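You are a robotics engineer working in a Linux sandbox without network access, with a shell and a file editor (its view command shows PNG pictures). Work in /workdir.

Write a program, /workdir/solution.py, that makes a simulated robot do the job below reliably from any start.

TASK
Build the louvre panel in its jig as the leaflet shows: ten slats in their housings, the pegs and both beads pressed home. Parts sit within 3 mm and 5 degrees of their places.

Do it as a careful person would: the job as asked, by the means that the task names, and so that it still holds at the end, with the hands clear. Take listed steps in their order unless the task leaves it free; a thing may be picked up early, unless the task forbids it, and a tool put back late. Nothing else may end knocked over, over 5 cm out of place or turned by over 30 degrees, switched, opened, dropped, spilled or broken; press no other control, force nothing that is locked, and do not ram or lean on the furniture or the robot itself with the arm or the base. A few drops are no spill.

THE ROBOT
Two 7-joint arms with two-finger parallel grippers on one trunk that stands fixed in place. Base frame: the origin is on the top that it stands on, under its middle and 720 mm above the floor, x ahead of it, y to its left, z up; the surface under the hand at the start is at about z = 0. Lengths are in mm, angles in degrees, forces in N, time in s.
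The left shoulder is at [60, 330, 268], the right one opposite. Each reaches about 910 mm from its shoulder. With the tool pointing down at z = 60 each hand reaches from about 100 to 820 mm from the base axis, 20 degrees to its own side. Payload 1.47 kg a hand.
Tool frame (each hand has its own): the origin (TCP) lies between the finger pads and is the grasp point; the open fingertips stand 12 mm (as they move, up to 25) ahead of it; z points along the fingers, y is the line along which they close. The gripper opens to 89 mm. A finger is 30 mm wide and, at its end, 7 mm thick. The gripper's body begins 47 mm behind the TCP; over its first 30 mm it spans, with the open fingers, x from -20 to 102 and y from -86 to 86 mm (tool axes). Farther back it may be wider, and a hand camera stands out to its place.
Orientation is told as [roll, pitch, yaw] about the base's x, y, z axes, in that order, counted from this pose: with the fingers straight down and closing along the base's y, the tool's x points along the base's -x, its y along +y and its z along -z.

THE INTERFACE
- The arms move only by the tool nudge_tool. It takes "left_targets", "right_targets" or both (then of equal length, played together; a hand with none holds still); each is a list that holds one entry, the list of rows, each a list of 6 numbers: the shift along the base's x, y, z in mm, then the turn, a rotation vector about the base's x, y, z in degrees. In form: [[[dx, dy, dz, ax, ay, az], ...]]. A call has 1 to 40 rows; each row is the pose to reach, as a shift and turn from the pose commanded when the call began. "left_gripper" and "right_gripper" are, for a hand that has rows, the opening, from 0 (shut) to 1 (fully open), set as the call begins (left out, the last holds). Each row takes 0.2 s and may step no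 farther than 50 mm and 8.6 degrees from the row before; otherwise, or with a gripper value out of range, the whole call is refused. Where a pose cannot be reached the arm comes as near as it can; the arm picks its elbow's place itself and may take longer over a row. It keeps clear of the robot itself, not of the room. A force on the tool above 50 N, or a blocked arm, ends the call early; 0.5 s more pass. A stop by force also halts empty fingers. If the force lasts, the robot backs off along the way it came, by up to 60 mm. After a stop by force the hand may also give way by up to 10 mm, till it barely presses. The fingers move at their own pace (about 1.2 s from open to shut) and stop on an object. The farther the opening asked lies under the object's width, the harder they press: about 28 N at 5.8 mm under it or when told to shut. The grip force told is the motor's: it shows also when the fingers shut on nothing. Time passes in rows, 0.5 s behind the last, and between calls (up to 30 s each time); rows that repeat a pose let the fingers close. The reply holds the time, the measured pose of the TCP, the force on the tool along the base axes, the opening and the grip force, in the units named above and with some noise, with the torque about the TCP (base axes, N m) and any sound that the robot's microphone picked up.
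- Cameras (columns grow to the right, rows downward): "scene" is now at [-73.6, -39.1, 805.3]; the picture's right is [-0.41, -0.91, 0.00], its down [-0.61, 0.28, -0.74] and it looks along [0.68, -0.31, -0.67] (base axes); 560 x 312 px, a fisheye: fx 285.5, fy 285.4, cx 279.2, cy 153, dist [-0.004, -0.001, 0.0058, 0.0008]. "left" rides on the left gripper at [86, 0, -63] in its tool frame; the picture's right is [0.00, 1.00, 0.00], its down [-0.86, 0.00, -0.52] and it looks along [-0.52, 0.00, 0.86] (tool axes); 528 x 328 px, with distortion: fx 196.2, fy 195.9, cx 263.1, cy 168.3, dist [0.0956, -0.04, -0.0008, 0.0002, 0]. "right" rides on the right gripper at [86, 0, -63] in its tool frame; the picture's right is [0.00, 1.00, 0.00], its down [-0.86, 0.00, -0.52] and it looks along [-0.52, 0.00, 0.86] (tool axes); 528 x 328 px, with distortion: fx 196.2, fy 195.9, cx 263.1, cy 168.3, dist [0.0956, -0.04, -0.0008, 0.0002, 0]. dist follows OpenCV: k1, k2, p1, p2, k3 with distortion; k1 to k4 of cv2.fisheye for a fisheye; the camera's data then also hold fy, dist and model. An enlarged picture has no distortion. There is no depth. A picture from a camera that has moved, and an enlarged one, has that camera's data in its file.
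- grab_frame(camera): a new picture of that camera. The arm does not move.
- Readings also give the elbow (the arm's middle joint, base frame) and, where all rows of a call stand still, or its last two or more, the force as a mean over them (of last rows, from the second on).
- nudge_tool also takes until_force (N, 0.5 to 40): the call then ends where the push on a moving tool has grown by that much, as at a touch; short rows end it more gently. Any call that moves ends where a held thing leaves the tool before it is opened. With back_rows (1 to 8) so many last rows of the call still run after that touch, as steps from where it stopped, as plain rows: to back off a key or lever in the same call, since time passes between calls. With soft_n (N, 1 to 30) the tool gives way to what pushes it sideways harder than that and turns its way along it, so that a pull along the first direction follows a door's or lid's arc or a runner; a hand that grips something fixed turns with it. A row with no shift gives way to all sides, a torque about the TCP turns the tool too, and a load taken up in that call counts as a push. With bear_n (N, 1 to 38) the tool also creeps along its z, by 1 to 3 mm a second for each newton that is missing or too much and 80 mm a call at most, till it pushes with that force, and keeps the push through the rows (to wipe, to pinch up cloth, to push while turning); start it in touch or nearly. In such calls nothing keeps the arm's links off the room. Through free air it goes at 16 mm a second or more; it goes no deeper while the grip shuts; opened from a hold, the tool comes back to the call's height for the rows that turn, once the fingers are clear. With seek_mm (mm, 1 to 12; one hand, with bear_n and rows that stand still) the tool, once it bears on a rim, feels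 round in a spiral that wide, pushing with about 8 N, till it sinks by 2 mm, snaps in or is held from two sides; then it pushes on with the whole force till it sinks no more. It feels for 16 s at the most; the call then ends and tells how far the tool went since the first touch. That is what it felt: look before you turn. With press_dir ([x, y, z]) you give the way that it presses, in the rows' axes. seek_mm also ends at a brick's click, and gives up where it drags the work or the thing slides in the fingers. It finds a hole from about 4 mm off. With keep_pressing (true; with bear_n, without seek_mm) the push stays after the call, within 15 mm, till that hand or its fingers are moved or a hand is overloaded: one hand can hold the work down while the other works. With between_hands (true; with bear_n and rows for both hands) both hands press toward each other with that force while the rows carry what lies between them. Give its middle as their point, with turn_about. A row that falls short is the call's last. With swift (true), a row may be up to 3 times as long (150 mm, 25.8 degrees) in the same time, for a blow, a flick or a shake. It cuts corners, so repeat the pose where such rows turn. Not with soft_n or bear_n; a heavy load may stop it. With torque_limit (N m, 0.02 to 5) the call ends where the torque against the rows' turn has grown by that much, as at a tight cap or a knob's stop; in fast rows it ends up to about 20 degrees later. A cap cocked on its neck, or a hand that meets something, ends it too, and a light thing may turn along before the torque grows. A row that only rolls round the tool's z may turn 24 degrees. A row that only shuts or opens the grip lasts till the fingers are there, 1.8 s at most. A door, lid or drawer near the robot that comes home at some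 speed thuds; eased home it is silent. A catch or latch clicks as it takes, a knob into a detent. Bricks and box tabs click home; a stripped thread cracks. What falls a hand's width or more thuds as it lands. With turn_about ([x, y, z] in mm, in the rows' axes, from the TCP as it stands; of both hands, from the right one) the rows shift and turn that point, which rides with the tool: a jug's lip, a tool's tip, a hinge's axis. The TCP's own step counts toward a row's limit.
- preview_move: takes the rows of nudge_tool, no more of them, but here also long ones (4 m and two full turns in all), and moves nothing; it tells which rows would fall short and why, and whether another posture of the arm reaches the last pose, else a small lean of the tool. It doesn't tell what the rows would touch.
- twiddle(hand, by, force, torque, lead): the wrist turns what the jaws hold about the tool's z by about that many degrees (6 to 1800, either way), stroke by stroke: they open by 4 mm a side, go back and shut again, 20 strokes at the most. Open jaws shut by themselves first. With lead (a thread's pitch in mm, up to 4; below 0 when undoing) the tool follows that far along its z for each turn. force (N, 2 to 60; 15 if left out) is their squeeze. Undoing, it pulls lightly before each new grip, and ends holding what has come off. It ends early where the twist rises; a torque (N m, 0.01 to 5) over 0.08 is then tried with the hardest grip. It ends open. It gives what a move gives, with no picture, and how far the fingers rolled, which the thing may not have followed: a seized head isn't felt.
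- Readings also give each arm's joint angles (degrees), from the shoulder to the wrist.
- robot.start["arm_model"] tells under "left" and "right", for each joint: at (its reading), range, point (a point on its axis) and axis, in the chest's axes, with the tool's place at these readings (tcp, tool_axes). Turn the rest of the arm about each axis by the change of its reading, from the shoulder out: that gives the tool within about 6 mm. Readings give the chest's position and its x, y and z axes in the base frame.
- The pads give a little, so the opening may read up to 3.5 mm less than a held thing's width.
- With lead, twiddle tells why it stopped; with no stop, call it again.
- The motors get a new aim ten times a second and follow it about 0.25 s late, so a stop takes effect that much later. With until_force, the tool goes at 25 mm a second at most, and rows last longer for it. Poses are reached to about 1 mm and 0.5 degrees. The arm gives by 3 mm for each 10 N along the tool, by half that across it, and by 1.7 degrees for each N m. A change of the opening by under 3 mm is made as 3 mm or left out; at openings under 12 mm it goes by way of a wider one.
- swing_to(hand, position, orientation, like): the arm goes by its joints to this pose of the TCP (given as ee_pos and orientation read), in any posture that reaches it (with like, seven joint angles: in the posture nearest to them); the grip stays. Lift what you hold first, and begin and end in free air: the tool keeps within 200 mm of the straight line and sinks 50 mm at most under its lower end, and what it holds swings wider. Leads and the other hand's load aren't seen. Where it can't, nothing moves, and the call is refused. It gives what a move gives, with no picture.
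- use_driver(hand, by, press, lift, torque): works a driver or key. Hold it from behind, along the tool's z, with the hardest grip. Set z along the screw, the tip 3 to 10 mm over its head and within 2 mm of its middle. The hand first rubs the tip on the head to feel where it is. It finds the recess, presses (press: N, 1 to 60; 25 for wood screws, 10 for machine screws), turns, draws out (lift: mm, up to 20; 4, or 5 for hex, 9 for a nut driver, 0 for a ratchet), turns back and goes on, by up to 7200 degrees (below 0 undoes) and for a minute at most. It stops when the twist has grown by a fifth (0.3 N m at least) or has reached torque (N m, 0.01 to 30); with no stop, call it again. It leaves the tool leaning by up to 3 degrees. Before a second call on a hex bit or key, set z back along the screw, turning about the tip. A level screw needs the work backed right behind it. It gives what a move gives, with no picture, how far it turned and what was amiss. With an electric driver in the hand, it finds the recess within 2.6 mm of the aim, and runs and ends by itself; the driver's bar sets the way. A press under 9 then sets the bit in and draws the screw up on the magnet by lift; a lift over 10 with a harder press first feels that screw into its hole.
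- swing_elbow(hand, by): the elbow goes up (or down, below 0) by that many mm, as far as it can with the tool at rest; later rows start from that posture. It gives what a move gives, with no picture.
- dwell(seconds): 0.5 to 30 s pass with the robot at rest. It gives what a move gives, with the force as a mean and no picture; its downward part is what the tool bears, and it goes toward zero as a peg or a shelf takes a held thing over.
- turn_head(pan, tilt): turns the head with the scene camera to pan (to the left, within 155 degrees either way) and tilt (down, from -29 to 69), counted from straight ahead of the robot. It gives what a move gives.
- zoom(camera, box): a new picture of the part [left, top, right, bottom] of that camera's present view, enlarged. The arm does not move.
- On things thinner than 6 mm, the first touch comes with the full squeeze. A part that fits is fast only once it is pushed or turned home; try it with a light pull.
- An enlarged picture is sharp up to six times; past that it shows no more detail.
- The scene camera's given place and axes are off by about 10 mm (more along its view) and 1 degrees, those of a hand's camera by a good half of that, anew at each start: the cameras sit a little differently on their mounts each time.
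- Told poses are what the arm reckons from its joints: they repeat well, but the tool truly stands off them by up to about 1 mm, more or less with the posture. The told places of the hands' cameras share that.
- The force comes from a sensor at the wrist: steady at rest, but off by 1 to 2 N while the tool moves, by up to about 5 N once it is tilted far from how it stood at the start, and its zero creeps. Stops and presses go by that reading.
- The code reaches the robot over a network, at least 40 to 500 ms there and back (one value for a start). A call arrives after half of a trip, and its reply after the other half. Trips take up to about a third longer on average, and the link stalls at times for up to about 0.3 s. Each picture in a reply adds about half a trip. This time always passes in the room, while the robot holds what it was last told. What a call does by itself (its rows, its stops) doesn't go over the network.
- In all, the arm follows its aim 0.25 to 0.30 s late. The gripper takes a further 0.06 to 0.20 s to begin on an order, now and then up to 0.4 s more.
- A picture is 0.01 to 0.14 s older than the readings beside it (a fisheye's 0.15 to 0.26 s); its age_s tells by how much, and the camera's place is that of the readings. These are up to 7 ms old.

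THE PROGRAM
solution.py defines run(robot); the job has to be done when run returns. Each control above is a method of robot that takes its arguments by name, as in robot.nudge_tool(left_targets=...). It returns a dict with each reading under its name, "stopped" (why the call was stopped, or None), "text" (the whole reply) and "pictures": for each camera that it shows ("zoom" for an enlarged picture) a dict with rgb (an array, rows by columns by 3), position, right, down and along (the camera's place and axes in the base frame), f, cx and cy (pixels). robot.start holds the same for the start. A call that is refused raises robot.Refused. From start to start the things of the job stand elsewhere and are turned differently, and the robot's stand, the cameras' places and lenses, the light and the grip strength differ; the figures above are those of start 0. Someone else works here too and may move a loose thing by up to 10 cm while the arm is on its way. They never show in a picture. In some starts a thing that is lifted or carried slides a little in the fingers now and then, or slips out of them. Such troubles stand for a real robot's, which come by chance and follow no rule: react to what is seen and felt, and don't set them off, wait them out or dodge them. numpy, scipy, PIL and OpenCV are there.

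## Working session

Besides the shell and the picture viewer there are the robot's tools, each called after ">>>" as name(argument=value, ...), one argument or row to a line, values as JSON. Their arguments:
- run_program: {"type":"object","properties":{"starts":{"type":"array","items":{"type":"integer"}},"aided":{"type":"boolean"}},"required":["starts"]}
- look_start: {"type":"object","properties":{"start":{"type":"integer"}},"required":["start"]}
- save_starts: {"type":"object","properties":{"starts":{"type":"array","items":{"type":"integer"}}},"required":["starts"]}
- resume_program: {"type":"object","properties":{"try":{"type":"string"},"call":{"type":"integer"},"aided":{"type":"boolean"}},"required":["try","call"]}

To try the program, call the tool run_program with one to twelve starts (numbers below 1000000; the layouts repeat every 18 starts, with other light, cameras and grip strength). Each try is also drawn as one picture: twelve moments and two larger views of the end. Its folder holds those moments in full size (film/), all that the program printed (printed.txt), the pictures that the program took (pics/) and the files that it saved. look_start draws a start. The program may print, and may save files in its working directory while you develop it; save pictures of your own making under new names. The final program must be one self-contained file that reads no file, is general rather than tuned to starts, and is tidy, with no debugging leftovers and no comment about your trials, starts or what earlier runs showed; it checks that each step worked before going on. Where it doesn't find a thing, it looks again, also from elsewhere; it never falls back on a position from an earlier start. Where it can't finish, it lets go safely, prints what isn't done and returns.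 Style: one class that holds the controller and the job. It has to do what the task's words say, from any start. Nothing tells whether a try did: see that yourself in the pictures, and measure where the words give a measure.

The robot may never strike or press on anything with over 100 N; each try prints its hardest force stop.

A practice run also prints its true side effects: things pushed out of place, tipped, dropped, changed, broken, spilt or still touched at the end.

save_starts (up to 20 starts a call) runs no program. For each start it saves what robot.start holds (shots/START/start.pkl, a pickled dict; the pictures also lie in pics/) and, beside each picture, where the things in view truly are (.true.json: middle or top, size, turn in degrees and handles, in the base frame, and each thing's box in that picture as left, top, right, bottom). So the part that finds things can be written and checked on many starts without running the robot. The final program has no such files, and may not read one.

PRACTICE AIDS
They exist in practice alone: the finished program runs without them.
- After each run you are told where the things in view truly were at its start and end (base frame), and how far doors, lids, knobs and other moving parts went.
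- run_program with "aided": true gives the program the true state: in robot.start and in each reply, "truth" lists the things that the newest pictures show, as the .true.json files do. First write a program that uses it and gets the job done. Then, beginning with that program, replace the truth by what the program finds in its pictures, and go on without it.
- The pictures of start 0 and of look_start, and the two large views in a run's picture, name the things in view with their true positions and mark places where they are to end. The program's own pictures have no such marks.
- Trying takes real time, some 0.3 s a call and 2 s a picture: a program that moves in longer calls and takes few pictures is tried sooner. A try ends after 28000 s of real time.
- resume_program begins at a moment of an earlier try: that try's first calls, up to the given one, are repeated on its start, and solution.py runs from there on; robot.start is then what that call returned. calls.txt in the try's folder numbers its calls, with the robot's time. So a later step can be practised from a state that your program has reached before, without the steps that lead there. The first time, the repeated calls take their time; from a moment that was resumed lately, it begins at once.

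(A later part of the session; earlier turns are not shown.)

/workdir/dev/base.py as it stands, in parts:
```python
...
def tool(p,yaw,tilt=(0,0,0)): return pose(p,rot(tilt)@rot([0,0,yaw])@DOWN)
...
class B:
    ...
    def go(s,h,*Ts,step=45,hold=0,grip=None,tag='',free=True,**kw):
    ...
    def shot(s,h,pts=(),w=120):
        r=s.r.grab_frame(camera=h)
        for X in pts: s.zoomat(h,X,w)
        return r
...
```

>>> run_program(
  starts=[0,5,10,11,16,17,19,24,25,30],
  aided=true,
)

```text
start 0: the program ran to its end; ended at 87 s after 49 calls; force stops 0; side effects: none; picture: runs/016_start0/film.png
truly, at the start (base frame, mm): closing stile middle [720.0, -91.0, 18.0], turned 87.0 degrees; louvre rail middle [467.0, -552.0, 32.0], turned 90.0 degrees; louvre rail middle [455.0, -498.0, 32.0], turned -91.0 degrees; louvre slat middle [607.0, 118.0, 33.0], turned 90.0 degrees; louvre slat middle [607.0, 165.0, 33.0], turned 90.0 degrees; louvre slat middle [607.0, 212.0, 33.0], turned 90.0 degrees; louvre slat middle [607.0, 259.0, 33.0], turned 90.0 degrees; louvre slat middle [607.0, 306.0, 33.0], turned 90.0 degrees; louvre slat middle [437.0, 118.0, 33.0], turned 90.0 degrees; louvre slat middle [437.0, 165.0, 33.0], turned 90.0 degrees; louvre slat middle [437.0, 212.0, 33.0], turned 90.0 degrees; louvre slat middle [437.0, 259.0, 33.0], turned 90.0 degrees; louvre slat middle [437.0, 306.0, 33.0], turned 90.0 degrees; cover bead middle [522.0, -417.0, 26.0], turned -180.0 degrees; oak peg middle [637.0, -567.0, 39.0], turned 90.0 degrees; oak peg middle [637.0, -531.0, 39.0], turned 90.0 degrees
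truly, at the end (base frame, mm): closing stile middle [720.0, -91.0, 18.0], turned 87.0 degrees; louvre rail middle [467.0, -552.0, 32.0], turned 90.0 degrees; louvre rail middle [455.0, -498.0, 32.0], turned -91.0 degrees; louvre slat middle [607.0, 118.0, 33.0], turned 90.0 degrees; louvre slat middle [607.0, 165.0, 33.0], turned 90.0 degrees; louvre slat middle [607.0, 212.0, 33.0], turned 90.0 degrees; louvre slat middle [607.0, 259.0, 33.0], turned 90.0 degrees; louvre slat middle [607.0, 306.0, 33.0], turned 90.0 degrees; louvre slat middle [437.0, 118.0, 33.0], turned 90.0 degrees; louvre slat middle [437.0, 165.0, 33.0], turned 90.0 degrees; louvre slat middle [437.0, 212.0, 33.0], turned 90.0 degrees; louvre slat middle [437.0, 259.0, 33.0], turned 90.0 degrees; louvre slat middle [437.0, 306.0, 33.0], turned 90.0 degrees; cover bead middle [522.0, -417.0, 26.0], turned -180.0 degrees; cover bead middle [522.0, -363.0, 26.0], turned 180.0 degrees; oak peg middle [637.0, -459.0, 39.0], turned 90.0 degrees

start 5: the program ran to its end; ended at 121 s after 77 calls; force stops 0; side effects: none; picture: runs/016_start5/film.png
truly, at the start (base frame, mm): closing stile middle [660.0, -127.0, 32.0], turned 90.0 degrees; louvre rail middle [489.0, -602.0, 27.0], turned 106.0 degrees; louvre rail middle [467.0, -480.0, 32.0], turned 90.0 degrees; louvre slat middle [607.0, 118.0, 33.0], turned 90.0 degrees; louvre slat middle [607.0, 165.0, 33.0], turned 90.0 degrees; louvre slat middle [607.0, 212.0, 33.0], turned 90.0 degrees; louvre slat middle [607.0, 259.0, 33.0], turned 90.0 degrees; louvre slat middle [607.0, 306.0, 33.0], turned 90.0 degrees; louvre slat middle [437.0, 118.0, 33.0], turned 90.0 degrees; louvre slat middle [437.0, 165.0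, 33.0], turned 90.0 degrees; louvre slat middle [437.0, 212.0, 33.0], turned 90.0 degrees; louvre slat middle [437.0, 259.0, 33.0], turned 90.0 degrees; louvre slat middle [437.0, 306.0, 33.0], turned 90.0 degrees; cover bead middle [522.0, -417.0, 26.0], turned -180.0 degrees; oak peg middle [637.0, -567.0, 39.0], turned 90.0 degrees; oak peg middle [637.0, -531.0, 39.0], turned 90.0 degrees
truly, at the end (base frame, mm): closing stile middle [579.0, -127.0, 32.0], turned 90.0 degrees; louvre rail middle [489.0, -602.0, 27.0], turned 106.0 degrees; louvre rail middle [497.0, 43.0, 32.0], turned 90.0 degrees; louvre slat middle [607.0, 118.0, 33.0], turned 90.0 degrees; louvre slat middle [607.0, 165.0, 33.0], turned 90.0 degrees; louvre slat middle [607.0, 212.0, 33.0], turned 90.0 degrees; louvre slat middle [607.0, 259.0, 33.0], turned 90.0 degrees; louvre slat middle [607.0, 306.0, 33.0], turned 90.0 degrees; louvre slat middle [437.0, 118.0, 33.0], turned 90.0 degrees; louvre slat middle [437.0, 165.0, 33.0], turned 90.0 degrees; louvre slat middle [437.0, 212.0, 33.0], turned 90.0 degrees; louvre slat middle [437.0, 259.0, 33.0], turned 90.0 degrees; louvre slat middle [437.0, 306.0, 33.0], turned 90.0 degrees; cover bead middle [522.0, -417.0, 26.0], turned -180.0 degrees; cover bead middle [522.0, -363.0, 26.0], turned -180.0 degrees; pink cloth middle [320.0, 457.0, 21.0], its own corners [[422.0, 506.0, 1.0], [315.0, 480.0, 1.0], [178.0, 382.0, 1.0], [339.0, 522.0, 5.0]], 26% lying open

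start 10: the program ran to its end; ended at 145 s after 77 calls; force stops 0; side effects: none; picture: runs/016_start10/film.png
truly, at the start (base frame, mm): closing stile middle [610.0, 123.0, 32.0], turned 90.0 degrees; louvre rail middle [458.0, -361.0, 24.0], turned 86.0 degrees; louvre rail middle [417.0, -230.0, 32.0], turned 90.0 degrees; louvre slat middle [557.0, 368.0, 33.0], turned 90.0 degrees; louvre slat middle [557.0, 415.0, 33.0], turned 90.0 degrees; louvre slat middle [557.0, 462.0, 33.0], turned 90.0 degrees; louvre slat middle [557.0, 509.0, 33.0], turned 90.0 degrees; louvre slat middle [557.0, 556.0, 33.0], turned 90.0 degrees; louvre slat middle [387.0, 368.0, 33.0], turned 90.0 degrees; louvre slat middle [387.0, 415.0, 33.0], turned 90.0 degrees; louvre slat middle [387.0, 462.0, 33.0], turned 90.0 degrees; louvre slat middle [387.0, 509.0, 33.0], turned 90.0 degrees; louvre slat middle [387.0, 556.0, 33.0], turned 90.0 degrees; cover bead middle [472.0, -167.0, 26.0], turned 180.0 degrees; oak peg middle [587.0, -317.0, 39.0], turned 90.0 degrees; oak peg middle [587.0, -281.0, 39.0], turned 90.0 degrees
truly, at the end (base frame, mm): closing stile middle [529.0, 123.0, 32.0], turned 90.0 degrees; louvre rail middle [458.0, -362.0, 24.0], turned 86.0 degrees; louvre rail middle [446.0, 301.0, 52.0], turned -87.0 degrees; louvre slat middle [557.0, 368.0, 33.0], turned 90.0 degrees; louvre slat middle [557.0, 415.0, 33.0], turned 90.0 degrees; louvre slat middle [557.0, 462.0, 33.0], turned 90.0 degrees; louvre slat middle [557.0, 509.0, 33.0], turned 90.0 degrees; louvre slat middle [557.0, 556.0, 33.0], turned 90.0 degrees; louvre slat middle [387.0, 368.0, 33.0], turned 90.0 degrees; louvre slat middle [387.0, 415.0, 33.0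], turned 90.0 degrees; louvre slat middle [387.0, 462.0, 33.0], turned 90.0 degrees; louvre slat middle [387.0, 509.0, 33.0], turned 90.0 degrees; louvre slat middle [387.0, 556.0, 33.0], turned 90.0 degrees; cover bead middle [472.0, -167.0, 26.0], turned -180.0 degrees; cover bead middle [472.0, -113.0, 26.0], turned -180.0 degrees; pink cloth middle [271.0, 707.0, 21.0], its own corners [[373.0, 756.0, 1.0], [265.0, 730.0, 1.0], [128.0, 632.0, 1.0], [289.0, 772.0, 5.0]], 26% lying open

start 11: the program ran to its end; ended at 122 s after 77 calls; force stops 0; side effects: none; picture: runs/016_start11/film.png
truly, at the start (base frame, mm): closing stile middle [660.0, -127.0, 32.0], turned 90.0 degrees; louvre rail middle [454.0, -614.0, 23.0], turned -85.0 degrees; louvre rail middle [467.0, -480.0, 32.0], turned 90.0 degrees; louvre slat middle [607.0, 118.0, 33.0], turned 90.0 degrees; louvre slat middle [607.0, 165.0, 33.0], turned 90.0 degrees; louvre slat middle [607.0, 212.0, 33.0], turned 90.0 degrees; louvre slat middle [607.0, 259.0, 33.0], turned 90.0 degrees; louvre slat middle [607.0, 306.0, 33.0], turned 90.0 degrees; louvre slat middle [437.0, 118.0, 33.0], turned 90.0 degrees; louvre slat middle [437.0, 165.0, 33.0], turned 90.0 degrees; louvre slat middle [437.0, 212.0, 33.0], turned 90.0 degrees; louvre slat middle [437.0, 259.0, 33.0], turned 90.0 degrees; louvre slat middle [437.0, 306.0, 33.0], turned 90.0 degrees; cover bead middle [522.0, -417.0, 26.0], turned -180.0 degrees; oak peg middle [637.0, -567.0, 39.0], turned 90.0 degrees; oak peg middle [637.0, -531.0, 39.0], turned 90.0 degrees
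truly, at the end (base frame, mm): closing stile middle [579.0, -127.0, 32.0], turned 90.0 degrees; louvre rail middle [454.0, -614.0, 23.0], turned -85.0 degrees; louvre rail middle [496.0, 43.0, 32.0], turned 90.0 degrees; louvre slat middle [607.0, 118.0, 33.0], turned 90.0 degrees; louvre slat middle [607.0, 165.0, 33.0], turned 90.0 degrees; louvre slat middle [607.0, 212.0, 33.0], turned 90.0 degrees; louvre slat middle [607.0, 259.0, 33.0], turned 90.0 degrees; louvre slat middle [607.0, 306.0, 33.0], turned 90.0 degrees; louvre slat middle [437.0, 118.0, 33.0], turned 90.0 degrees; louvre slat middle [437.0, 165.0, 33.0], turned 90.0 degrees; louvre slat middle [437.0, 212.0, 33.0], turned 90.0 degrees; louvre slat middle [437.0, 259.0, 33.0], turned 90.0 degrees; louvre slat middle [437.0, 306.0, 33.0], turned 90.0 degrees; cover bead middle [522.0, -417.0, 26.0], turned -180.0 degrees; cover bead middle [522.0, -363.0, 26.0], turned -180.0 degrees; pink cloth middle [320.0, 457.0, 21.0], its own corners [[422.0, 506.0, 1.0], [315.0, 480.0, 1.0], [178.0, 382.0, 1.0], [339.0, 522.0, 5.0]], 26% lying open

start 16: the program ran to its end; ended at 165 s after 77 calls; force stops 0; side effects: none; picture: runs/016_start16/film.png
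truly, at the start (base frame, mm): closing stile middle [660.0, -127.0, 32.0], turned 90.0 degrees; louvre rail middle [420.0, -633.0, 20.0], turned 104.0 degrees; louvre rail middle [467.0, -480.0, 32.0], turned 90.0 degrees; louvre slat middle [607.0, 118.0, 33.0], turned 90.0 degrees; louvre slat middle [607.0, 165.0, 33.0], turned 90.0 degrees; louvre slat middle [607.0, 212.0, 33.0], turned 90.0 degrees; louvre slat middle [607.0, 259.0, 33.0], turned 90.0 degrees; louvre slat middle [607.0, 306.0, 33.0], turned 90.0 degrees; louvre slat middle [437.0, 118.0, 33.0], turned 90.0 degrees; louvre slat middle [437.0, 165.0, 33.0], turned 90.0 degrees; louvre slat middle [437.0, 212.0, 33.0], turned 90.0 degrees; louvre slat middle [437.0, 259.0, 33.0], turned 90.0 degrees; louvre slat middle [437.0, 306.0, 33.0], turned 90.0 degrees; cover bead middle [522.0, -417.0, 26.0], turned -180.0 degrees; oak peg middle [637.0, -567.0, 39.0], turned 90.0 degrees; oak peg middle [637.0, -531.0, 39.0], turned 90.0 degrees
truly, at the end (base frame, mm): closing stile middle [580.0, -127.0, 32.0], turned 90.0 degrees; louvre rail middle [420.0, -633.0, 20.0], turned 104.0 degrees; louvre rail middle [497.0, 44.0, 32.0], turned 90.0 degrees; louvre slat middle [607.0, 118.0, 33.0], turned 90.0 degrees; louvre slat middle [607.0, 165.0, 33.0], turned 90.0 degrees; louvre slat middle [607.0, 212.0, 33.0], turned 90.0 degrees; louvre slat middle [607.0, 259.0, 33.0], turned 90.0 degrees; louvre slat middle [607.0, 306.0, 33.0], turned 90.0 degrees; louvre slat middle [437.0, 118.0, 33.0], turned 90.0 degrees; louvre slat middle [437.0, 165.0, 33.0], turned 90.0 degrees; louvre slat middle [437.0, 212.0, 33.0], turned 90.0 degrees; louvre slat middle [437.0, 259.0, 33.0], turned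 90.0 degrees; louvre slat middle [437.0, 306.0, 33.0], turned 90.0 degrees; cover bead middle [522.0, -417.0, 26.0], turned -180.0 degrees; cover bead middle [522.0, -363.0, 26.0], turned -180.0 degrees; pink cloth middle [320.0, 457.0, 21.0], its own corners [[422.0, 506.0, 1.0], [315.0, 480.0, 1.0], [178.0, 382.0, 1.0], [339.0, 522.0, 5.0]], 26% lying open

start 17: the program ran to its end; ended at 525 s after 346 calls; force stops 0; side effects: none; picture: runs/016_start17/film.png
truly, at the start (base frame, mm): closing stile middle [660.0, -227.0, 32.0], turned 90.0 degrees; louvre rail middle [458.0, -675.0, 32.0], turned -112.0 degrees; louvre rail middle [467.0, -580.0, 32.0], turned 90.0 degrees; louvre slat middle [607.0, 18.0, 33.0], turned 90.0 degrees; louvre slat middle [607.0, 65.0, 33.0], turned 90.0 degrees; louvre slat middle [607.0, 112.0, 33.0], turned 90.0 degrees; louvre slat middle [607.0, 159.0, 33.0], turned 90.0 degrees; louvre slat middle [607.0, 206.0, 33.0], turned 90.0 degrees; louvre slat middle [437.0, 18.0, 33.0], turned 90.0 degrees; louvre slat middle [437.0, 65.0, 33.0], turned 90.0 degrees; louvre slat middle [437.0, 112.0, 33.0], turned 90.0 degrees; louvre slat middle [437.0, 159.0, 33.0], turned 90.0 degrees; louvre slat middle [437.0, 206.0, 33.0], turned 90.0 degrees; cover bead middle [522.0, -517.0, 26.0], turned -180.0 degrees; oak peg middle [637.0, -667.0, 39.0], turned 90.0 degrees; oak peg middle [637.0, -631.0, 39.0], turned 90.0 degrees
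truly, at the end (base frame, mm): closing stile middle [585.0, -227.0, 43.0], turned 90.0 degrees; louvre rail middle [503.0, -397.0, 39.0], turned -90.0 degrees; louvre rail middle [504.0, -57.0, 39.0], turned 90.0 degrees; louvre slat middle [503.0, -242.0, 39.0], turned 87.0 degrees; louvre slat middle [503.0, -270.0, 39.0], turned 87.0 degrees; louvre slat middle [503.0, -298.0, 39.0], turned 87.0 degrees; louvre slat middle [502.0, -326.0, 39.0], turned 87.0 degrees; louvre slat middle [502.0, -354.0, 39.0], turned 87.0 degrees; louvre slat middle [437.0, 18.0, 33.0], turned 90.0 degrees; louvre slat middle [437.0, 67.0, 33.0], turned 90.0 degrees; louvre slat middle [503.0, -158.0, 39.0], turned 87.0 degrees; louvre slat middle [503.0, -186.0, 39.0], turned 87.0 degrees; louvre slat middle [503.0, -214.0, 39.0], turned 87.0 degrees; cover bead middle [579.0, -227.0, 61.0], turned -90.0 degrees; oak peg middle [421.0, -396.0, 42.0], turned 90.0 degrees; oak peg middle [584.0, -397.0, 50.0], turned 90.0 degrees

start 19: the program ran to its end; ended at 536 s after 356 calls; force stops 0; side effects: none; picture: runs/016_start19/film.png
truly, at the start (base frame, mm): closing stile middle [660.0, -127.0, 32.0], turned 90.0 degrees; louvre rail middle [442.0, -576.0, 32.0], turned 109.0 degrees; louvre rail middle [467.0, -480.0, 32.0], turned 90.0 degrees; louvre slat middle [607.0, 118.0, 33.0], turned 90.0 degrees; louvre slat middle [607.0, 165.0, 33.0], turned 90.0 degrees; louvre slat middle [607.0, 212.0, 33.0], turned 90.0 degrees; louvre slat middle [607.0, 259.0, 33.0], turned 90.0 degrees; louvre slat middle [607.0, 306.0, 33.0], turned 90.0 degrees; louvre slat middle [437.0, 118.0, 33.0], turned 90.0 degrees; louvre slat middle [437.0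, 165.0, 33.0], turned 90.0 degrees; louvre slat middle [437.0, 212.0, 33.0], turned 90.0 degrees; louvre slat middle [437.0, 259.0, 33.0], turned 90.0 degrees; louvre slat middle [437.0, 306.0, 33.0], turned 90.0 degrees; cover bead middle [522.0, -417.0, 26.0], turned -180.0 degrees; oak peg middle [637.0, -567.0, 39.0], turned 90.0 degrees; oak peg middle [637.0, -531.0, 39.0], turned 90.0 degrees
truly, at the end (base frame, mm): closing stile middle [588.0, -126.0, 43.0], turned 91.0 degrees; louvre rail middle [508.0, -296.0, 39.0], turned 90.0 degrees; louvre rail middle [505.0, 44.0, 39.0], turned 90.0 degrees; louvre slat middle [506.0, -142.0, 39.0], turned 87.0 degrees; louvre slat middle [507.0, -170.0, 39.0], turned 87.0 degrees; louvre slat middle [507.0, -198.0, 39.0], turned 87.0 degrees; louvre slat middle [507.0, -226.0, 40.0], turned 87.0 degrees; louvre slat middle [597.0, 233.0, 30.0], turned -180.0 degrees; louvre slat middle [505.0, -2.0, 39.0], turned 87.0 degrees; louvre slat middle [505.0, -30.0, 39.0], turned 87.0 degrees; louvre slat middle [506.0, -58.0, 39.0], turned 87.0 degrees; louvre slat middle [506.0, -86.0, 39.0], turned 87.0 degrees; louvre slat middle [438.0, 308.0, 33.0], turned 90.0 degrees; cover bead middle [582.0, -126.0, 61.0], turned -89.0 degrees; oak peg middle [426.0, -296.0, 42.0], turned 101.0 degrees; oak peg middle [589.0, -296.0, 51.0], turned 101.0 degrees

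start 24: the program ran to its end; ended at 547 s after 365 calls; force stops 0; side effects: none; picture: runs/016_start24/film.png
truly, at the start (base frame, mm): closing stile middle [660.0, -127.0, 32.0], turned 90.0 degrees; louvre rail middle [389.0, -555.0, 32.0], turned -97.0 degrees; louvre rail middle [467.0, -480.0, 32.0], turned 90.0 degrees; louvre slat middle [607.0, 118.0, 33.0], turned 90.0 degrees; louvre slat middle [607.0, 165.0, 33.0], turned 90.0 degrees; louvre slat middle [607.0, 212.0, 33.0], turned 90.0 degrees; louvre slat middle [607.0, 259.0, 33.0], turned 90.0 degrees; louvre slat middle [607.0, 306.0, 33.0], turned 90.0 degrees; louvre slat middle [437.0, 118.0, 33.0], turned 90.0 degrees; louvre slat middle [437.0, 165.0, 33.0], turned 90.0 degrees; louvre slat middle [437.0, 212.0, 33.0], turned 90.0 degrees; louvre slat middle [437.0, 259.0, 33.0], turned 90.0 degrees; louvre slat middle [437.0, 306.0, 33.0], turned 90.0 degrees; cover bead middle [522.0, -417.0, 26.0], turned -180.0 degrees; oak peg middle [637.0, -567.0, 39.0], turned 90.0 degrees; oak peg middle [637.0, -531.0, 39.0], turned 90.0 degrees
truly, at the end (base frame, mm): closing stile middle [587.0, -126.0, 43.0], turned 90.0 degrees; louvre rail middle [506.0, -296.0, 39.0], turned -90.0 degrees; louvre rail middle [504.0, 44.0, 39.0], turned 91.0 degrees; louvre slat middle [505.0, -142.0, 40.0], turned 87.0 degrees; louvre slat middle [505.0, -170.0, 40.0], turned 87.0 degrees; louvre slat middle [505.0, -198.0, 40.0], turned 87.0 degrees; louvre slat middle [506.0, -226.0, 40.0], turned 87.0 degrees; louvre slat middle [506.0, -254.0, 40.0], turned 87.0 degrees; louvre slat middle [504.0, -2.0, 40.0], turned 87.0 degrees; louvre slat middle [504.0, -30.0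, 40.0], turned 87.0 degrees; louvre slat middle [504.0, -58.0, 40.0], turned 87.0 degrees; louvre slat middle [505.0, -86.0, 40.0], turned 87.0 degrees; louvre slat middle [505.0, -114.0, 40.0], turned 87.0 degrees; cover bead middle [581.0, -126.0, 61.0], turned -90.0 degrees; oak peg middle [424.0, -297.0, 42.0], turned 90.0 degrees; oak peg middle [587.0, -296.0, 51.0], turned 90.0 degrees

start 25: the program ran to its end; ended at 510 s after 359 calls; force stops 0; side effects: none; picture: runs/016_start25/film.png
truly, at the start (base frame, mm): closing stile middle [660.0, -127.0, 32.0], turned 90.0 degrees; louvre rail middle [395.0, -562.0, 32.0], turned -86.0 degrees; louvre rail middle [467.0, -480.0, 32.0], turned 90.0 degrees; louvre slat middle [607.0, 118.0, 33.0], turned 90.0 degrees; louvre slat middle [607.0, 165.0, 33.0], turned 90.0 degrees; louvre slat middle [607.0, 212.0, 33.0], turned 90.0 degrees; louvre slat middle [607.0, 259.0, 33.0], turned 90.0 degrees; louvre slat middle [607.0, 306.0, 33.0], turned 90.0 degrees; louvre slat middle [437.0, 118.0, 33.0], turned 90.0 degrees; louvre slat middle [437.0, 165.0, 33.0], turned 90.0 degrees; louvre slat middle [437.0, 212.0, 33.0], turned 90.0 degrees; louvre slat middle [437.0, 259.0, 33.0], turned 90.0 degrees; louvre slat middle [437.0, 306.0, 33.0], turned 90.0 degrees; cover bead middle [522.0, -417.0, 26.0], turned -180.0 degrees; oak peg middle [637.0, -567.0, 39.0], turned 90.0 degrees; oak peg middle [637.0, -531.0, 39.0], turned 90.0 degrees
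truly, at the end (base frame, mm): closing stile middle [593.0, -126.0, 44.0], turned 91.0 degrees; louvre rail middle [515.0, -297.0, 40.0], turned -89.0 degrees; louvre rail middle [506.0, 44.0, 39.0], turned 90.0 degrees; louvre slat middle [504.0, -144.0, 38.0], turned 87.0 degrees; louvre slat middle [504.0, -176.0, 34.0], turned 87.0 degrees; louvre slat middle [504.0, -201.0, 34.0], turned 90.0 degrees; louvre slat middle [504.0, -227.0, 34.0], turned 91.0 degrees; louvre slat middle [592.0, 202.0, 30.0], turned -95.0 degrees; louvre slat middle [506.0, -2.0, 40.0], turned 87.0 degrees; louvre slat middle [505.0, -30.0, 40.0], turned 87.0 degrees; louvre slat middle [505.0, -58.0, 40.0], turned 87.0 degrees; louvre slat middle [504.0, -86.0, 39.0], turned 87.0 degrees; louvre slat middle [504.0, -115.0, 38.0], turned 87.0 degrees; cover bead middle [418.0, -127.0, 57.0], turned -87.0 degrees; oak peg middle [546.0, -460.0, 21.0], turned 12.0 degrees; oak peg middle [596.0, -296.0, 51.0], turned 91.0 degrees

start 30: the program ran to its end; ended at 712 s after 353 calls; force stops 0; side effects: none; picture: runs/016_start30/film.png
truly, at the start (base frame, mm): closing stile middle [680.0, -103.0, 32.0], turned -81.0 degrees; louvre rail middle [467.0, -552.0, 32.0], turned 90.0 degrees; louvre rail middle [467.0, -480.0, 32.0], turned 90.0 degrees; louvre slat middle [607.0, 118.0, 33.0], turned 90.0 degrees; louvre slat middle [607.0, 165.0, 33.0], turned 90.0 degrees; louvre slat middle [607.0, 212.0, 33.0], turned 90.0 degrees; louvre slat middle [607.0, 259.0, 33.0], turned 90.0 degrees; louvre slat middle [607.0, 306.0, 33.0], turned 90.0 degrees; louvre slat middle [437.0, 118.0, 33.0], turned 90.0 degrees; louvre slat middle [437.0,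 165.0, 33.0], turned 90.0 degrees; louvre slat middle [437.0, 212.0, 33.0], turned 90.0 degrees; louvre slat middle [437.0, 259.0, 33.0], turned 90.0 degrees; louvre slat middle [437.0, 306.0, 33.0], turned 90.0 degrees; cover bead middle [522.0, -417.0, 26.0], turned -180.0 degrees; oak peg middle [637.0, -567.0, 39.0], turned 90.0 degrees; oak peg middle [637.0, -531.0, 39.0], turned 90.0 degrees
truly, at the end (base frame, mm): closing stile middle [717.0, -99.0, 24.0], turned -85.0 degrees; louvre rail middle [497.0, -298.0, 32.0], turned 90.0 degrees; louvre rail middle [498.0, 46.0, 32.0], turned 90.0 degrees; louvre slat middle [500.0, -127.0, 32.0], turned 103.0 degrees; louvre slat middle [497.0, -167.0, 32.0], turned 93.0 degrees; louvre slat middle [496.0, -194.0, 32.0], turned 94.0 degrees; louvre slat middle [496.0, -221.0, 32.0], turned 95.0 degrees; louvre slat middle [496.0, -250.0, 32.0], turned 94.0 degrees; louvre slat middle [498.0, 4.0, 32.0], turned 95.0 degrees; louvre slat middle [498.0, -25.0, 32.0], turned 95.0 degrees; louvre slat middle [498.0, -52.0, 32.0], turned 96.0 degrees; louvre slat middle [497.0, -82.0, 32.0], turned 94.0 degrees; louvre slat middle [497.0, -107.0, 32.0], turned 97.0 degrees; cover bead middle [588.0, -128.0, 29.0], turned -91.0 degrees; oak peg middle [415.0, -297.0, 39.0], turned 101.0 degrees; oak peg middle [579.0, -298.0, 39.0], turned 82.0 degrees
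```

```bash
cd /workdir && for s in 17 19 24 25 30; do echo "== $s"; grep -E "!!|leant|swing" runs/016_start$s/log.txt | cut -c1-170 | head -14; done; sed -n '28,40p;66,92p' runs/016_start24/log.txt | cut -c1-175
```

```text
== 17
swing l [357.8, 514.8, 308.1] [0.0, 0.5, -153.3] F [0.0, -0.1, 0.0] T [0.01, -0.01, 0.0] w 88.7 0.0 J [3, -30, -28, 128, -14, 78, 8]  
!!MISSED
!!MISSED
!!SLID slat [1.   1.06 2.06] 100.0 60
swing l [497.3, -88.1, 149.3] [45.0, -0.5, -179.7] F [0.2, -0.1, 0.2] T [0.12, -0.01, -0.07] w 10.9 0.0 J [14, 22, 24, 115, 61, 32, -15]  
swing l [497.2, -117.3, 149.0] [45.1, 0.0, -179.9] F [0.3, -0.1, 0.3] T [0.11, -0.01, -0.08] w 10.9 0.0 J [12, 25, 30, 112, 56, 27, -10]  
swing l [497.4, -144.8, 150.2] [45.2, -0.1, 179.9] F [0.3, -0.1, 0.2] T [0.12, -0.01, -0.08] w 10.9 0.1 J [16, 28, 29, 108, 54, 26, -7]  
swing l [496.9, -172.7, 150.4] [45.0, 0.1, 179.9] F [0.3, -0.2, 0.3] T [0.14, -0.01, -0.08] w 10.9 0.0 J [24, 30, 23, 104, 54, 26, -4]  
swing l [497.2, -200.4, 150.1] [44.9, 0.1, -179.9] F [0.3, -0.1, 0.3] T [0.13, -0.01, -0.07] w 10.9 0.0 J [35, 32, 12, 99, 58, 29, -4]  
!!LOST bead stopped in row 4 (right hand): the held thing left the tool; the commanded pose is now the measured one
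!! [('cover bead', [579.0, -227.0, 61.0], -90.0, 4)]
== 19
swing l [497.4, 102.8, 156.5] [45.1, 0.0, 179.9] F [3.3, 0.5, -0.4] T [-0.09, 0.35, -0.34] w 10.7 0.0 J [-16, 8, 30, 130, 58, 49, -29]  
swing l [497.4, 67.5, 148.9] [45.1, 0.2, 179.9] F [3.1, 0.3, -0.2] T [-0.05, 0.34, -0.32] w 10.7 0.1 J [-25, 12, 44, 129, 56, 42, -26]  
swing l [496.4, 39.7, 149.3] [44.8, -0.2, 179.9] F [3.4, 0.5, -0.3] T [-0.08, 0.36, -0.35] w 10.7 0.2 J [-29, 16, 53, 128, 53, 37, -21]  
swing l [497.1, 11.6, 149.4] [44.8, 0.0, 180.0] F [3.3, 0.6, -0.3] T [-0.08, 0.36, -0.33] w 10.7 0.1 J [-19, 17, 47, 126, 55, 35, -20]  
!!LOST slat stopped in row 4 (left hand): the held thing left the tool; the commanded pose is now the measured one
!! [('louvre slat', [607.0, 118.0, 33.0], 90.0, 0), ('louvre slat', [607.0, 165.0, 33.0], 90.0, 0), ('louvre slat', [607.0, 212.0, 33.0], 90.0, 0), ('louvre slat', [607.0
swing l [436.5, 306.4, 236.7] [0.2, -0.1, -179.8] F [0.0, 0.1, 0.0] T [-0.02, 0.0, 0.0] w 59.9 0.0 J [-28, -21, 28, 134, 11, 65, -6]  
swing l [496.6, -43.8, 149.6] [45.0, 0.0, 179.9] F [3.2, 0.7, -0.3] T [-0.08, 0.35, -0.32] w 10.7 0.0 J [-26, 30, 62, 123, 35, 22, -3]  
swing l [497.2, -72.4, 150.0] [45.0, -0.1, -180.0] F [3.2, 0.7, -0.4] T [-0.13, 0.35, -0.34] w 10.7 0.1 J [-1, 23, 39, 118, 54, 28, -12]  
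swing l [497.3, -100.2, 149.7] [44.9, 0.0, 179.8] F [2.9, 0.6, -0.4] T [-0.1, 0.32, -0.3] w 10.7 0.2 J [1, 26, 40, 115, 50, 26, -8]  
!!SLID slat [ 0.   -2.94 -2.94] 90.0 45
swing l [497.3, -128.5, 149.9] [45.1, -0.1, 180.0] F [3.0, 0.5, -0.6] T [-0.12, 0.33, -0.32] w 10.7 0.1 J [28, 24, 13, 110, 64, 32, -13]  
!!LOST slat stopped in row 4 (left hand): the held thing left the tool; the commanded pose is now the measured one
!! [('louvre slat', [497.0, -142.0, 32.0], 90.0, 46), ('louvre slat', [497.0, -170.0, 32.0], 90.0, 46), ('louvre slat', [497.0, -198.0, 32.0], 90.0, 46), ('louvre slat', 
== 24
swing l [497.6, 103.5, 157.1] [45.1, 0.0, 179.9] F [0.1, 0.2, -0.3] T [0.01, -0.02, -0.02] w 10.9 0.0 J [-17, 8, 30, 130, 58, 49, -29]  
swing l [496.6, 67.2, 148.8] [45.1, 0.1, -179.9] F [0.1, 0.1, -0.6] T [-0.01, -0.03, -0.03] w 10.9 0.0 J [-26, 12, 45, 129, 57, 42, -26]  
swing l [497.5, 39.7, 149.8] [45.0, 0.0, 179.9] F [-0.2, 0.1, -0.4] T [0.0, -0.06, 0.01] w 10.9 0.0 J [-30, 17, 54, 128, 53, 36, -21]  
swing l [497.6, 11.4, 149.6] [45.2, -0.1, 179.9] F [-0.1, 0.0, -0.3] T [0.02, -0.05, 0.0] w 10.9 0.1 J [-23, 18, 50, 126, 53, 34, -19]  
swing l [497.2, -16.9, 149.3] [45.1, 0.0, 180.0] F [0.0, 0.1, -0.3] T [0.02, -0.03, -0.02] w 10.9 0.1 J [-4, 17, 34, 123, 59, 35, -20]  
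swing l [497.1, -45.0, 149.8] [44.9, 0.1, -180.0] F [0.1, 0.1, -0.5] T [0.0, -0.02, -0.02] w 10.9 0.1 J [0, 19, 34, 120, 58, 32, -17]  
swing l [496.9, -72.9, 149.6] [44.9, 0.1, 179.7] F [0.0, 0.2, -0.3] T [0.01, -0.03, -0.01] w 10.9 0.0 J [6, 21, 31, 117, 58, 31, -15]  
swing l [497.3, -100.6, 149.8] [45.2, 0.0, -180.0] F [0.1, -0.1, -0.5] T [0.03, -0.03, -0.01] w 10.9 0.0 J [13, 23, 27, 114, 59, 30, -13]  
swing l [496.9, -128.5, 150.8] [44.9, 0.1, -180.0] F [-0.1, -0.1, -0.6] T [0.0, -0.03, -0.01] w 10.9 0.0 J [24, 25, 18, 110, 61, 30, -12]  
!!LOST bead stopped in row 4 (right hand): the held thing left the tool; the commanded pose is now the measured one
!! [('cover bead', [581.0, -126.0, 61.0], -90.0, 3)]
== 25
!!LOST peg stopped in row 6 (right hand): the held thing left the tool; the commanded pose is now the measured one
!! [('oak peg', [546.0, -460.0, 21.0], 12.0, 85), ('oak peg', [579.0, -297.0, 39.0], 90.0, 0)]
swing l [497.8, 102.8, 157.2] [45.1, 0.1, -180.0] F [-0.2, 0.2, 0.9] T [0.06, -0.09, 0.05] w 10.8 0.0 J [-39, 11, 53, 130, 53, 46, -27]  
swing l [496.8, 67.5, 150.0] [45.1, 0.0, 179.9] F [0.2, -0.3, 1.2] T [0.14, -0.04, 0.01] w 10.8 0.0 J [-27, 12, 46, 129, 56, 42, -26]  
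swing l [496.8, 39.5, 149.4] [45.1, 0.1, 180.0] F [0.1, 0.6, 0.4] T [-0.05, -0.04, 0.03] w 10.8 0.1 J [-28, 16, 52, 128, 54, 37, -22]  
swing l [497.5, 11.4, 149.6] [45.0, 0.1, -180.0] F [0.4, 0.1, 0.7] T [0.04, -0.03, -0.01] w 10.8 0.0 J [-15, 16, 42, 125, 57, 36, -21]  
swing l [496.7, -16.6, 149.4] [45.2, -0.1, -179.9] F [0.3, 0.3, 1.1] T [0.05, -0.02, 0.0] w 10.8 0.1 J [-4, 17, 34, 123, 60, 35, -20]  
swing l [497.5, -44.3, 149.5] [45.0, -0.1, -179.9] F [-0.1, 0.1, 0.6] T [0.03, -0.08, 0.05] w 10.8 0.1 J [1, 19, 33, 120, 59, 33, -18]  
swing l [497.0, -72.6, 149.9] [45.1, 0.0, 180.0] F [0.6, 0.5, 0.8] T [0.01, 0.01, -0.04] w 10.8 0.1 J [5, 21, 32, 117, 58, 30, -15]  
swing l [496.5, -100.3, 149.4] [45.0, 0.0, 179.7] F [-0.3, 0.6, 1.0] T [0.02, -0.1, 0.06] w 10.8 0.2 J [11, 24, 29, 114, 57, 29, -12]  
swing l [497.3, -128.1, 149.0] [45.1, 0.1, 179.9] F [0.6, 1.4, 0.1] T [-0.15, 0.0, -0.04] w 10.8 0.0 J [24, 25, 18, 110, 61, 30, -12]  
!!LOST slat stopped in row 5 (left hand): the held thing left the tool; the commanded pose is now the measured one
!! [('louvre slat', [497.0, -142.0, 32.0], 90.0, 46), ('louvre slat', [496.0, -170.0, 32.0], 90.0, 46), ('louvre slat', [497.0, -198.0, 32.0], 90.0, 46), ('louvre slat', 
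!!SLID bead [ 2.  0. -2.] -90.0 12
== 30
!!LOST stile stopped in row 1 (right hand): the held thing left the tool; the commanded pose is now the measured one
!! [('closing stile', [716.0, -99.0, 24.0], -85.0, 21)]
swing l [496.8, 103.0, 157.3] [45.2, 0.0, 179.9] F [1.2, 0.5, -0.1] T [-0.06, 0.13, -0.11] w 10.7 0.0 J [-17, 8, 30, 130, 58, 49, -29]  
swing l [496.8, 67.2, 149.1] [45.0, 0.0, 179.8] F [1.1, 0.6, 0.2] T [-0.04, 0.12, -0.11] w 10.7 0.0 J [-26, 12, 45, 129, 56, 42, -26]  
swing l [497.4, 39.7, 149.4] [45.0, -0.1, 179.9] F [1.0, 0.6, -0.1] T [-0.07, 0.12, -0.1] w 10.7 0.2 J [-29, 17, 53, 128, 53, 36, -21]  
swing l [497.2, 11.5, 149.6] [45.1, -0.1, -179.9] F [0.9, 1.0, 0.0] T [-0.1, 0.11, -0.09] w 10.7 0.0 J [-23, 18, 50, 126, 54, 34, -19]  
swing l [497.9, -16.3, 149.5] [45.0, 0.0, 179.9] F [1.0, 0.8, 0.1] T [-0.07, 0.13, -0.11] w 10.7 0.1 J [1, 16, 29, 122, 61, 36, -21]  
swing l [496.6, -44.2, 149.2] [44.9, 0.2, 179.9] F [1.0, 0.6, 0.0] T [-0.07, 0.12, -0.1] w 10.7 0.0 J [15, 17, 17, 120, 64, 37, -21]  
swing l [497.8, -72.5, 149.1] [44.8, 0.0, 179.8] F [0.9, 1.0, 0.0] T [-0.1, 0.11, -0.09] w 10.7 0.1 J [10, 20, 26, 117, 60, 32, -16]  
swing l [497.3, -100.6, 149.6] [45.2, 0.1, 179.8] F [1.2, 0.9, -0.1] T [-0.09, 0.15, -0.12] w 10.7 0.1 J [23, 22, 15, 113, 64, 33, -16]  
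PICK ('closing stile', [660.0, -127.0, 32.0], 90.0, 0)
 r [659.7, -127.1, 99.5] [-0.2, 0.0, -90.2] F [-0.2, -0.5, 0.2] T [0.07, -0.03, 0.01] w 60.0 0.0 J [-4, 44, 31, 82, -24, 61, -58]  
 r [660.6, -127.1, 53.9] [-0.2, 0.0, -90.2] F [0.3, -0.4, 0.2] T [0.07, 0.03, 0.0] w 60.0 0.1 J [-3, 48, 30, 83, -26, 57, -57]  
grip r [660.1, -127.3, 53.5] [-0.1, 0.0, -90.2] F [0.1, -0.3, 0.1] T [0.02, 0.0, 0.0] w 36.0 28.0 J [-3, 47, 30, 83, -26, 56, -57]  
lift r [659.6, -127.2, 98.7] [-0.2, 0.0, -90.1] F [0.0, -0.4, -2.3] T [0.04, 0.0, 0.0] w 36.0 27.4 J [-4, 44, 31, 82, -24, 61, -58]  
 r [578.4, -127.6, 98.5] [-0.2, 0.0, -90.2] F [0.2, -0.2, -1.7] T [0.03, 0.03, 0.0] w 36.0 27.7 J [-9, 30, 34, 105, -21, 52, -55]  
 r [578.9, -127.4, 73.6] [-0.2, 0.0, -90.2] F [0.0, -0.3, -1.2] T [0.04, -0.01, 0.01] w 36.0 27.9 J [-8, 32, 33, 106, -22, 49, -54]  
inhand stile [0. 0. 0.] 90.0 0
 r [578.8, -127.3, 73.9] [-0.2, 0.0, -90.2] F [-0.1, -0.3, -1.8] T [0.03, 0.0, 0.01] w 36.0 27.8 J [-8, 32, 33, 106, -22, 49, -54]  
place r [579.0, -126.9, 53.7] [-0.2, 0.0, -90.2] F [0.4, -0.4, -1.8] T [0.05, 0.07, 0.01] w 36.0 28.4 J [-7, 34, 32, 106, -24, 47, -53] row 13 (right hand): TOUCH; the 
 r [579.1, -126.8, 53.8] [-0.2, 0.0, -90.1] F [0.1, -0.4, 0.0] T [0.06, 0.01, 0.0] w 50.4 0.1 J [-7, 34, 32, 106, -24, 47, -53]  
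 r [579.1, -127.2, 134.1] [0.0, 0.0, -90.1] F [-0.1, -0.6, -0.1] T [0.09, -0.01, 0.0] w 50.4 0.1 J [-10, 26, 36, 104, -18, 56, -56]  
 r [466.6, -479.9, 169.9] [0.1, 0.1, 179.9] F [-0.1, -0.4, -0.3] T [0.06, -0.01, 0.0] w 56.3 0.1 J [-34, -3, 14, 130, 1, 52, -21]  
 r [637.0, -458.6, 171.2] [0.1, 0.2, -179.9] F [-0.2, -0.6, 0.0] T [0.08, -0.03, 0.0] w 25.9 0.0 J [-25, 27, 15, 92, -8, 62, -8]  
PICK None
 r [637.4, -459.0, 119.9] [0.1, 0.1, -179.9] F [-0.3, -0.4, 0.1] T [0.06, -0.04, 0.0] w 25.9 0.1 J [-24, 30, 14, 95, -9, 56, -7]  
 r [637.5, -459.0, 74.9] [0.1, 0.1, -179.9] F [-0.2, -0.4, 0.1] T [0.05, -0.02, 0.0] w 25.9 0.1 J [-24, 34, 13, 97, -10, 50, -6]  
grip r [637.4, -458.9, 74.7] [0.1, 0.1, -179.9] F [-0.2, -0.4, 0.1] T [0.05, -0.03, 0.0] w 12.8 27.8 J [-24, 34, 13, 97, -10, 50, -6]  
lift r [636.8, -459.4, 119.8] [-0.1, -0.2, -179.9] F [0.0, -0.4, 0.1] T [0.05, 0.01, 0.0] w 12.8 27.8 J [-24, 30, 14, 95, -8, 56, -8]  
 r [579.2, 42.0, 119.3] [-0.1, 0.3, 179.8] F [-0.1, -0.2, 0.0] T [0.03, 0.0, 0.0] w 12.8 27.8 J [19, 41, 23, 80, -17, 62, 45]  
 r [579.4, 42.8, 109.3] [0.0, 0.1, 179.8] F [-0.3, 0.0, 0.2] T [-0.01, -0.03, 0.0] w 12.8 27.5 J [19, 42, 23, 80, -17, 62, 45]  
inhand peg [0. 0. 0.] 90.0 1
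touch r [579.8, 43.0, 102.9] [0.0, 0.1, 179.9] F [0.1, -0.4, 0.0] T [0.05, 0.02, 0.0] w 12.8 27.8 J [19, 42, 23, 80, -17, 61, 45] row 6 (right hand): TOUCH; the  
seek r [579.6, 43.7, 86.5] [0.4, 0.6, 179.9] F [-0.5, -0.8, 0.4] T [0.07, -0.02, 0.02] w 12.8 27.6 J [20, 44, 22, 81, -18, 59, 46] row 11 (right hand): it sank and bears again
 r [579.6, 43.7, 86.4] [0.4, 0.6, 179.9] F [-0.3, -0.2, 0.3] T [0.03, -0.04, 0.0] w 25.6 0.0 J [20, 44, 22, 81, -18, 59, 46]  
 r [579.2, 43.3, 145.9] [0.4, 0.5, 180.0] F [-0.2, -0.4, -0.1] T [0.06, -0.02, 0.0] w 25.6 0.1 J [20, 40, 23, 78, -16, 66, 45]  
 r [579.6, 43.2, 146.3] [0.4, 0.6, 179.9] F [-0.2, -0.3, 0.5] T [0.05, -0.03, 0.0] w 25.6 0.0 J [20, 40, 23, 77, -16, 66, 45]  
 r [578.8, 43.2, 124.9] [0.0, 0.0, 179.9] F [0.1, -0.4, 0.4] T [0.06, 0.03, 0.0] w 0.0 22.3 J [20, 41, 22, 79, -16, 64, 45]  
 r [579.3, 43.3, 104.6] [0.0, 0.0, 179.9] F [0.0, -0.2, 0.2] T [0.04, 0.01, 0.01] w 0.0 22.8 J [20, 42, 22, 80, -17, 61, 45]  
touch r [579.3, 43.4, 96.3] [0.0, 0.0, 179.9] F [-0.1, -0.5, 1.0] T [0.06, -0.01, 0.0] w 0.0 22.9 J [20, 43, 22, 80, -17, 60, 45] row 6 (right hand): TOUCH; the  
press r [578.5, 42.4, 83.8] [-0.7, 1.0, 179.9] F [-0.4, -0.9, 35.1] T [0.06, 0.01, 0.01] w 0.0 21.4 J [20, 43, 21, 83, -17, 56, 46]  ['heard: snap']
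 r [571.2, 35.1, 124.6] [0.6, -0.8, 179.9] F [-0.3, -0.4, 0.2] T [0.06, -0.05, 0.0] w 0.0 22.6 J [20, 39, 22, 81, -15, 64, 44]  
 r [570.7, 35.2, 124.1] [0.6, -0.9, 179.9] F [-0.2, -0.1, 0.0] T [0.01, -0.02, 0.0] w 0.0 22.9 J [20, 39, 22, 81, -15, 64, 44]  
 r [636.6, -495.2, 169.7] [-0.3, 0.0, -179.9] F [0.4, -0.2, 0.3] T [0.05, 0.06, 0.0] w 25.9 0.2 J [-26, 28, 12, 89, -6, 63, -12]  
PICK None
 r [636.4, -494.9, 120.2] [0.0, 0.0, -180.0] F [0.0, 0.2, 0.5] T [-0.03, 0.01, 0.0] w 25.9 0.2 J [-25, 31, 11, 93, -7, 57, -12]  
 r [636.1, -494.2, 74.2] [-0.1, 0.0, -180.0] F [-0.5, -0.3, -0.1] T [0.05, -0.07, 0.0] w 25.9 0.1 J [-25, 35, 10, 95, -8, 51, -11]  
grip r [636.4, -494.5, 74.2] [0.0, 0.0, -180.0] F [-0.2, -0.7, 0.1] T [0.02, -0.04, 0.0] w 12.8 27.9 J [-25, 35, 10, 95, -8, 51, -11]  
lift r [636.5, -494.4, 120.1] [-0.1, 0.0, -180.0] F [-0.5, -0.5, 0.1] T [0.07, -0.08, 0.0] w 12.8 28.4 J [-25, 31, 11, 93, -7, 57, -12]  
 r [415.2, 43.3, 119.2] [0.0, 0.0, 179.9] F [-0.7, 0.0, -0.5] T [-0.01, -0.1, 0.0] w 12.8 28.0 J [16, 19, 33, 115, -13, 50, 56]  
```

```bash
cd /workdir && cat runs/014_start1/pics/381_right.json runs/014_start1/pics/382_zoom.json; python3 -c "
import cv2,scipy,numpy,sys;print(cv2.__version__,scipy.__version__,numpy.__version__,sys.version);print(hasattr(cv2,'createLineSegmentDetector'),hasattr(cv2,'ximgproc'))"; grep -n "" runs/016_start10/log.txt | sed -n '41,52p' | cut -c1-250
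cat dev/base.py > solution.py; cat >> solution.py <<'EOF'
def run(robot):
    import sys; sys.stdout=open('log.txt','w',buffering=1)
    b=B(robot)
    b.go('left',tool([450,180,260],180)); b.go('right',tool([450,-250,330],180))
    b.go('right',tool([450,-130,330],270))
    b.go('right',tool([450,-90,330],270,[50,0,0]))
    for yaw in (270,180):
        b.go('left',tool([450,180,260],yaw))
        for g in (88.8,50,20,0):
            b.go('left',grip=g,tag='grip'); b.shot('right',[[450,180,320]],240)
EOF
```

```text
{"position": [708.2, -124.6, 128.7], "right": [-0.0023, -1.0, -0.0025], "down": [-0.4986, -0.001, 0.8669], "along": [-0.8669, 0.0031, -0.4986], "f": 196.2, "cx": 263.1, "cy": 168.3, "fy": 195.9, "dist": [0.0956, -0.04, -0.0008, 0.0002, 0], "model": "radial", "age_s": 0.071}{"position": [708.2, -124.6, 128.7], "right": [-0.0024, -1.0, -0.0024], "down": [-0.4984, -0.0008, 0.867], "along": [-0.867, 0.0032, -0.4984], "f": 1181.5, "cx": 239.0, "cy": 239.2, "age_s": 0.064}4.12.0 1.16.1 2.3.5 3.13.15 (main, Aug  5 2026, 12:25:43) [GCC 15.3.0]
True False
41:PICK ('louvre rail', [417.0, -230.0, 32.0], 90.0, 0)
42: r [417.7, -230.0, 99.6] [0.4, -0.4, -179.8] F [0.0, -0.1, 0.3] T [0.0, 0.02, 0.01] w 56.4 0.0 J [-36, -10, 53, 147, 11, 40, 7]  ['hardest press of base, trunk or arm so far: 42 N', 'stops so far: 1']
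43: r [417.2, -229.5, 53.5] [0.3, -0.2, -179.9] F [0.4, -0.1, 0.3] T [0.0, 0.06, 0.0] w 56.4 0.1 J [-39, 2, 54, 149, -4, 30, 19]  ['hardest press of base, trunk or arm so far: 42 N', 'stops so far: 1']
44:grip r [417.4, -229.5, 53.8] [0.3, -0.2, 179.8] F [0.0, -0.7, 1.0] T [0.03, 0.19, 0.02] w 39.6 27.0 J [-39, 2, 54, 149, -4, 30, 19]  ['hardest press of base, trunk or arm so far: 42 N', 'stops so far: 1']
45:lift r [417.1, -229.2, 104.6] [0.4, -0.2, 179.8] F [0.4, -0.2, -0.9] T [0.02, 0.06, 0.0] w 39.6 27.1 J [-38, -12, 55, 147, 14, 41, 6]  ['hardest press of base, trunk or arm so far: 42 N', 'stops so far: 1']
46: r [446.2, 256.9, 108.0] [-0.1, -0.1, 179.8] F [0.5, -0.6, -0.7] T [0.07, 0.07, 0.01] w 39.6 27.1 J [40, 64, 41, 47, -37, 79, 70] row 12 (right hand): the arm was blocked (upper arm on somet ['the right upper arm leant on something, up to 53 N', '
47: r [446.9, 276.2, 98.2] [-0.1, -0.2, 179.7] F [0.4, -0.1, -1.2] T [0.01, 0.05, 0.01] w 39.6 27.4 J [52, 76, 37, 20, -36, 88, 64]  ['the right upper arm leant on something, up to 25 N', 'hardest press of base, trunk or arm so far: 51 N', 'stops so 
48:!!SLID rail [ -2. -16.   7.] 90.0 0
49: r [446.1, 277.5, 98.2] [-0.2, -0.2, 179.8] F [0.3, -0.1, -0.9] T [0.0, 0.04, 0.01] w 39.6 26.8 J [51, 76, 37, 20, -36, 87, 64]  ['the right upper arm leant on something, up to 4 N', 'hardest press of base, trunk or arm so far: 51 N', 'stops so fa
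50:place r [444.7, 277.3, 86.1] [-0.2, -0.5, 179.7] F [-0.2, -0.1, -0.2] T [-0.02, -0.01, 0.03] w 39.6 27.0 J [49, 72, 33, 31, -31, 82, 65] row 10 (right hand): TOUCH; the ['hardest press of base, trunk or arm so far: 51 N', 'stops so far: 2']
51: r [445.2, 277.3, 86.1] [-0.3, -0.4, 179.7] F [0.3, 0.1, 0.2] T [0.05, 0.03, 0.01] w 50.0 0.1 J [49, 72, 33, 31, -31, 81, 65]  ['hardest press of base, trunk or arm so far: 51 N', 'stops so far: 2']
52: r [444.1, 275.9, 125.9] [-0.3, 0.1, 179.7] F [0.4, 0.0, 0.1] T [0.0, 0.06, 0.0] w 50.0 0.1 J [52, 73, 30, 21, -29, 88, 63]  ['hardest press of base, trunk or arm so far: 51 N', 'stops so far: 2']
```

>>> run_program(
  starts=[1],
  aided=true,
)

```text
start 1: the program ran to its end; ended at 37 s after 32 calls; force stops 0; side effects: none; picture: runs/017_start1/film.png
truly, at the start (base frame, mm): closing stile middle [660.0, -127.0, 32.0], turned 90.0 degrees; louvre rail middle [442.0, -576.0, 32.0], turned 109.0 degrees; louvre rail middle [467.0, -480.0, 32.0], turned 90.0 degrees; louvre slat middle [607.0, 118.0, 33.0], turned 90.0 degrees; louvre slat middle [607.0, 165.0, 33.0], turned 90.0 degrees; louvre slat middle [607.0, 212.0, 33.0], turned 90.0 degrees; louvre slat middle [607.0, 259.0, 33.0], turned 90.0 degrees; louvre slat middle [607.0, 306.0, 33.0], turned 90.0 degrees; louvre slat middle [437.0, 118.0, 33.0], turned 90.0 degrees; louvre slat middle [437.0, 165.0, 33.0], turned 90.0 degrees; louvre slat middle [437.0, 212.0, 33.0], turned 90.0 degrees; louvre slat middle [437.0, 259.0, 33.0], turned 90.0 degrees; louvre slat middle [437.0, 306.0, 33.0], turned 90.0 degrees; cover bead middle [522.0, -417.0, 26.0], turned -180.0 degrees; oak peg middle [637.0, -567.0, 39.0], turned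 90.0 degrees; oak peg middle [637.0, -531.0, 39.0], turned 90.0 degrees
truly, at the end (base frame, mm): closing stile middle [660.0, -127.0, 32.0], turned 90.0 degrees; louvre rail middle [442.0, -576.0, 32.0], turned 109.0 degrees; louvre rail middle [467.0, -480.0, 32.0], turned 90.0 degrees; louvre slat middle [607.0, 118.0, 33.0], turned 90.0 degrees; louvre slat middle [607.0, 165.0, 33.0], turned 90.0 degrees; louvre slat middle [607.0, 212.0, 33.0], turned 90.0 degrees; louvre slat middle [607.0, 259.0, 33.0], turned 90.0 degrees; louvre slat middle [607.0, 306.0, 33.0], turned 90.0 degrees; louvre slat middle [437.0, 118.0, 33.0], turned 90.0 degrees; louvre slat middle [437.0, 165.0, 33.0], turned 90.0 degrees; louvre slat middle [437.0, 212.0, 33.0], turned 90.0 degrees; louvre slat middle [437.0, 259.0, 33.0], turned 90.0 degrees; louvre slat middle [437.0, 306.0, 33.0], turned 90.0 degrees; cover bead middle [522.0, -417.0, 26.0], turned -180.0 degrees; oak peg middle [637.0, -567.0, 39.0], turned 90.0 degrees; oak peg middle [637.0, -531.0, 39.0], turned 90.0 degrees
```

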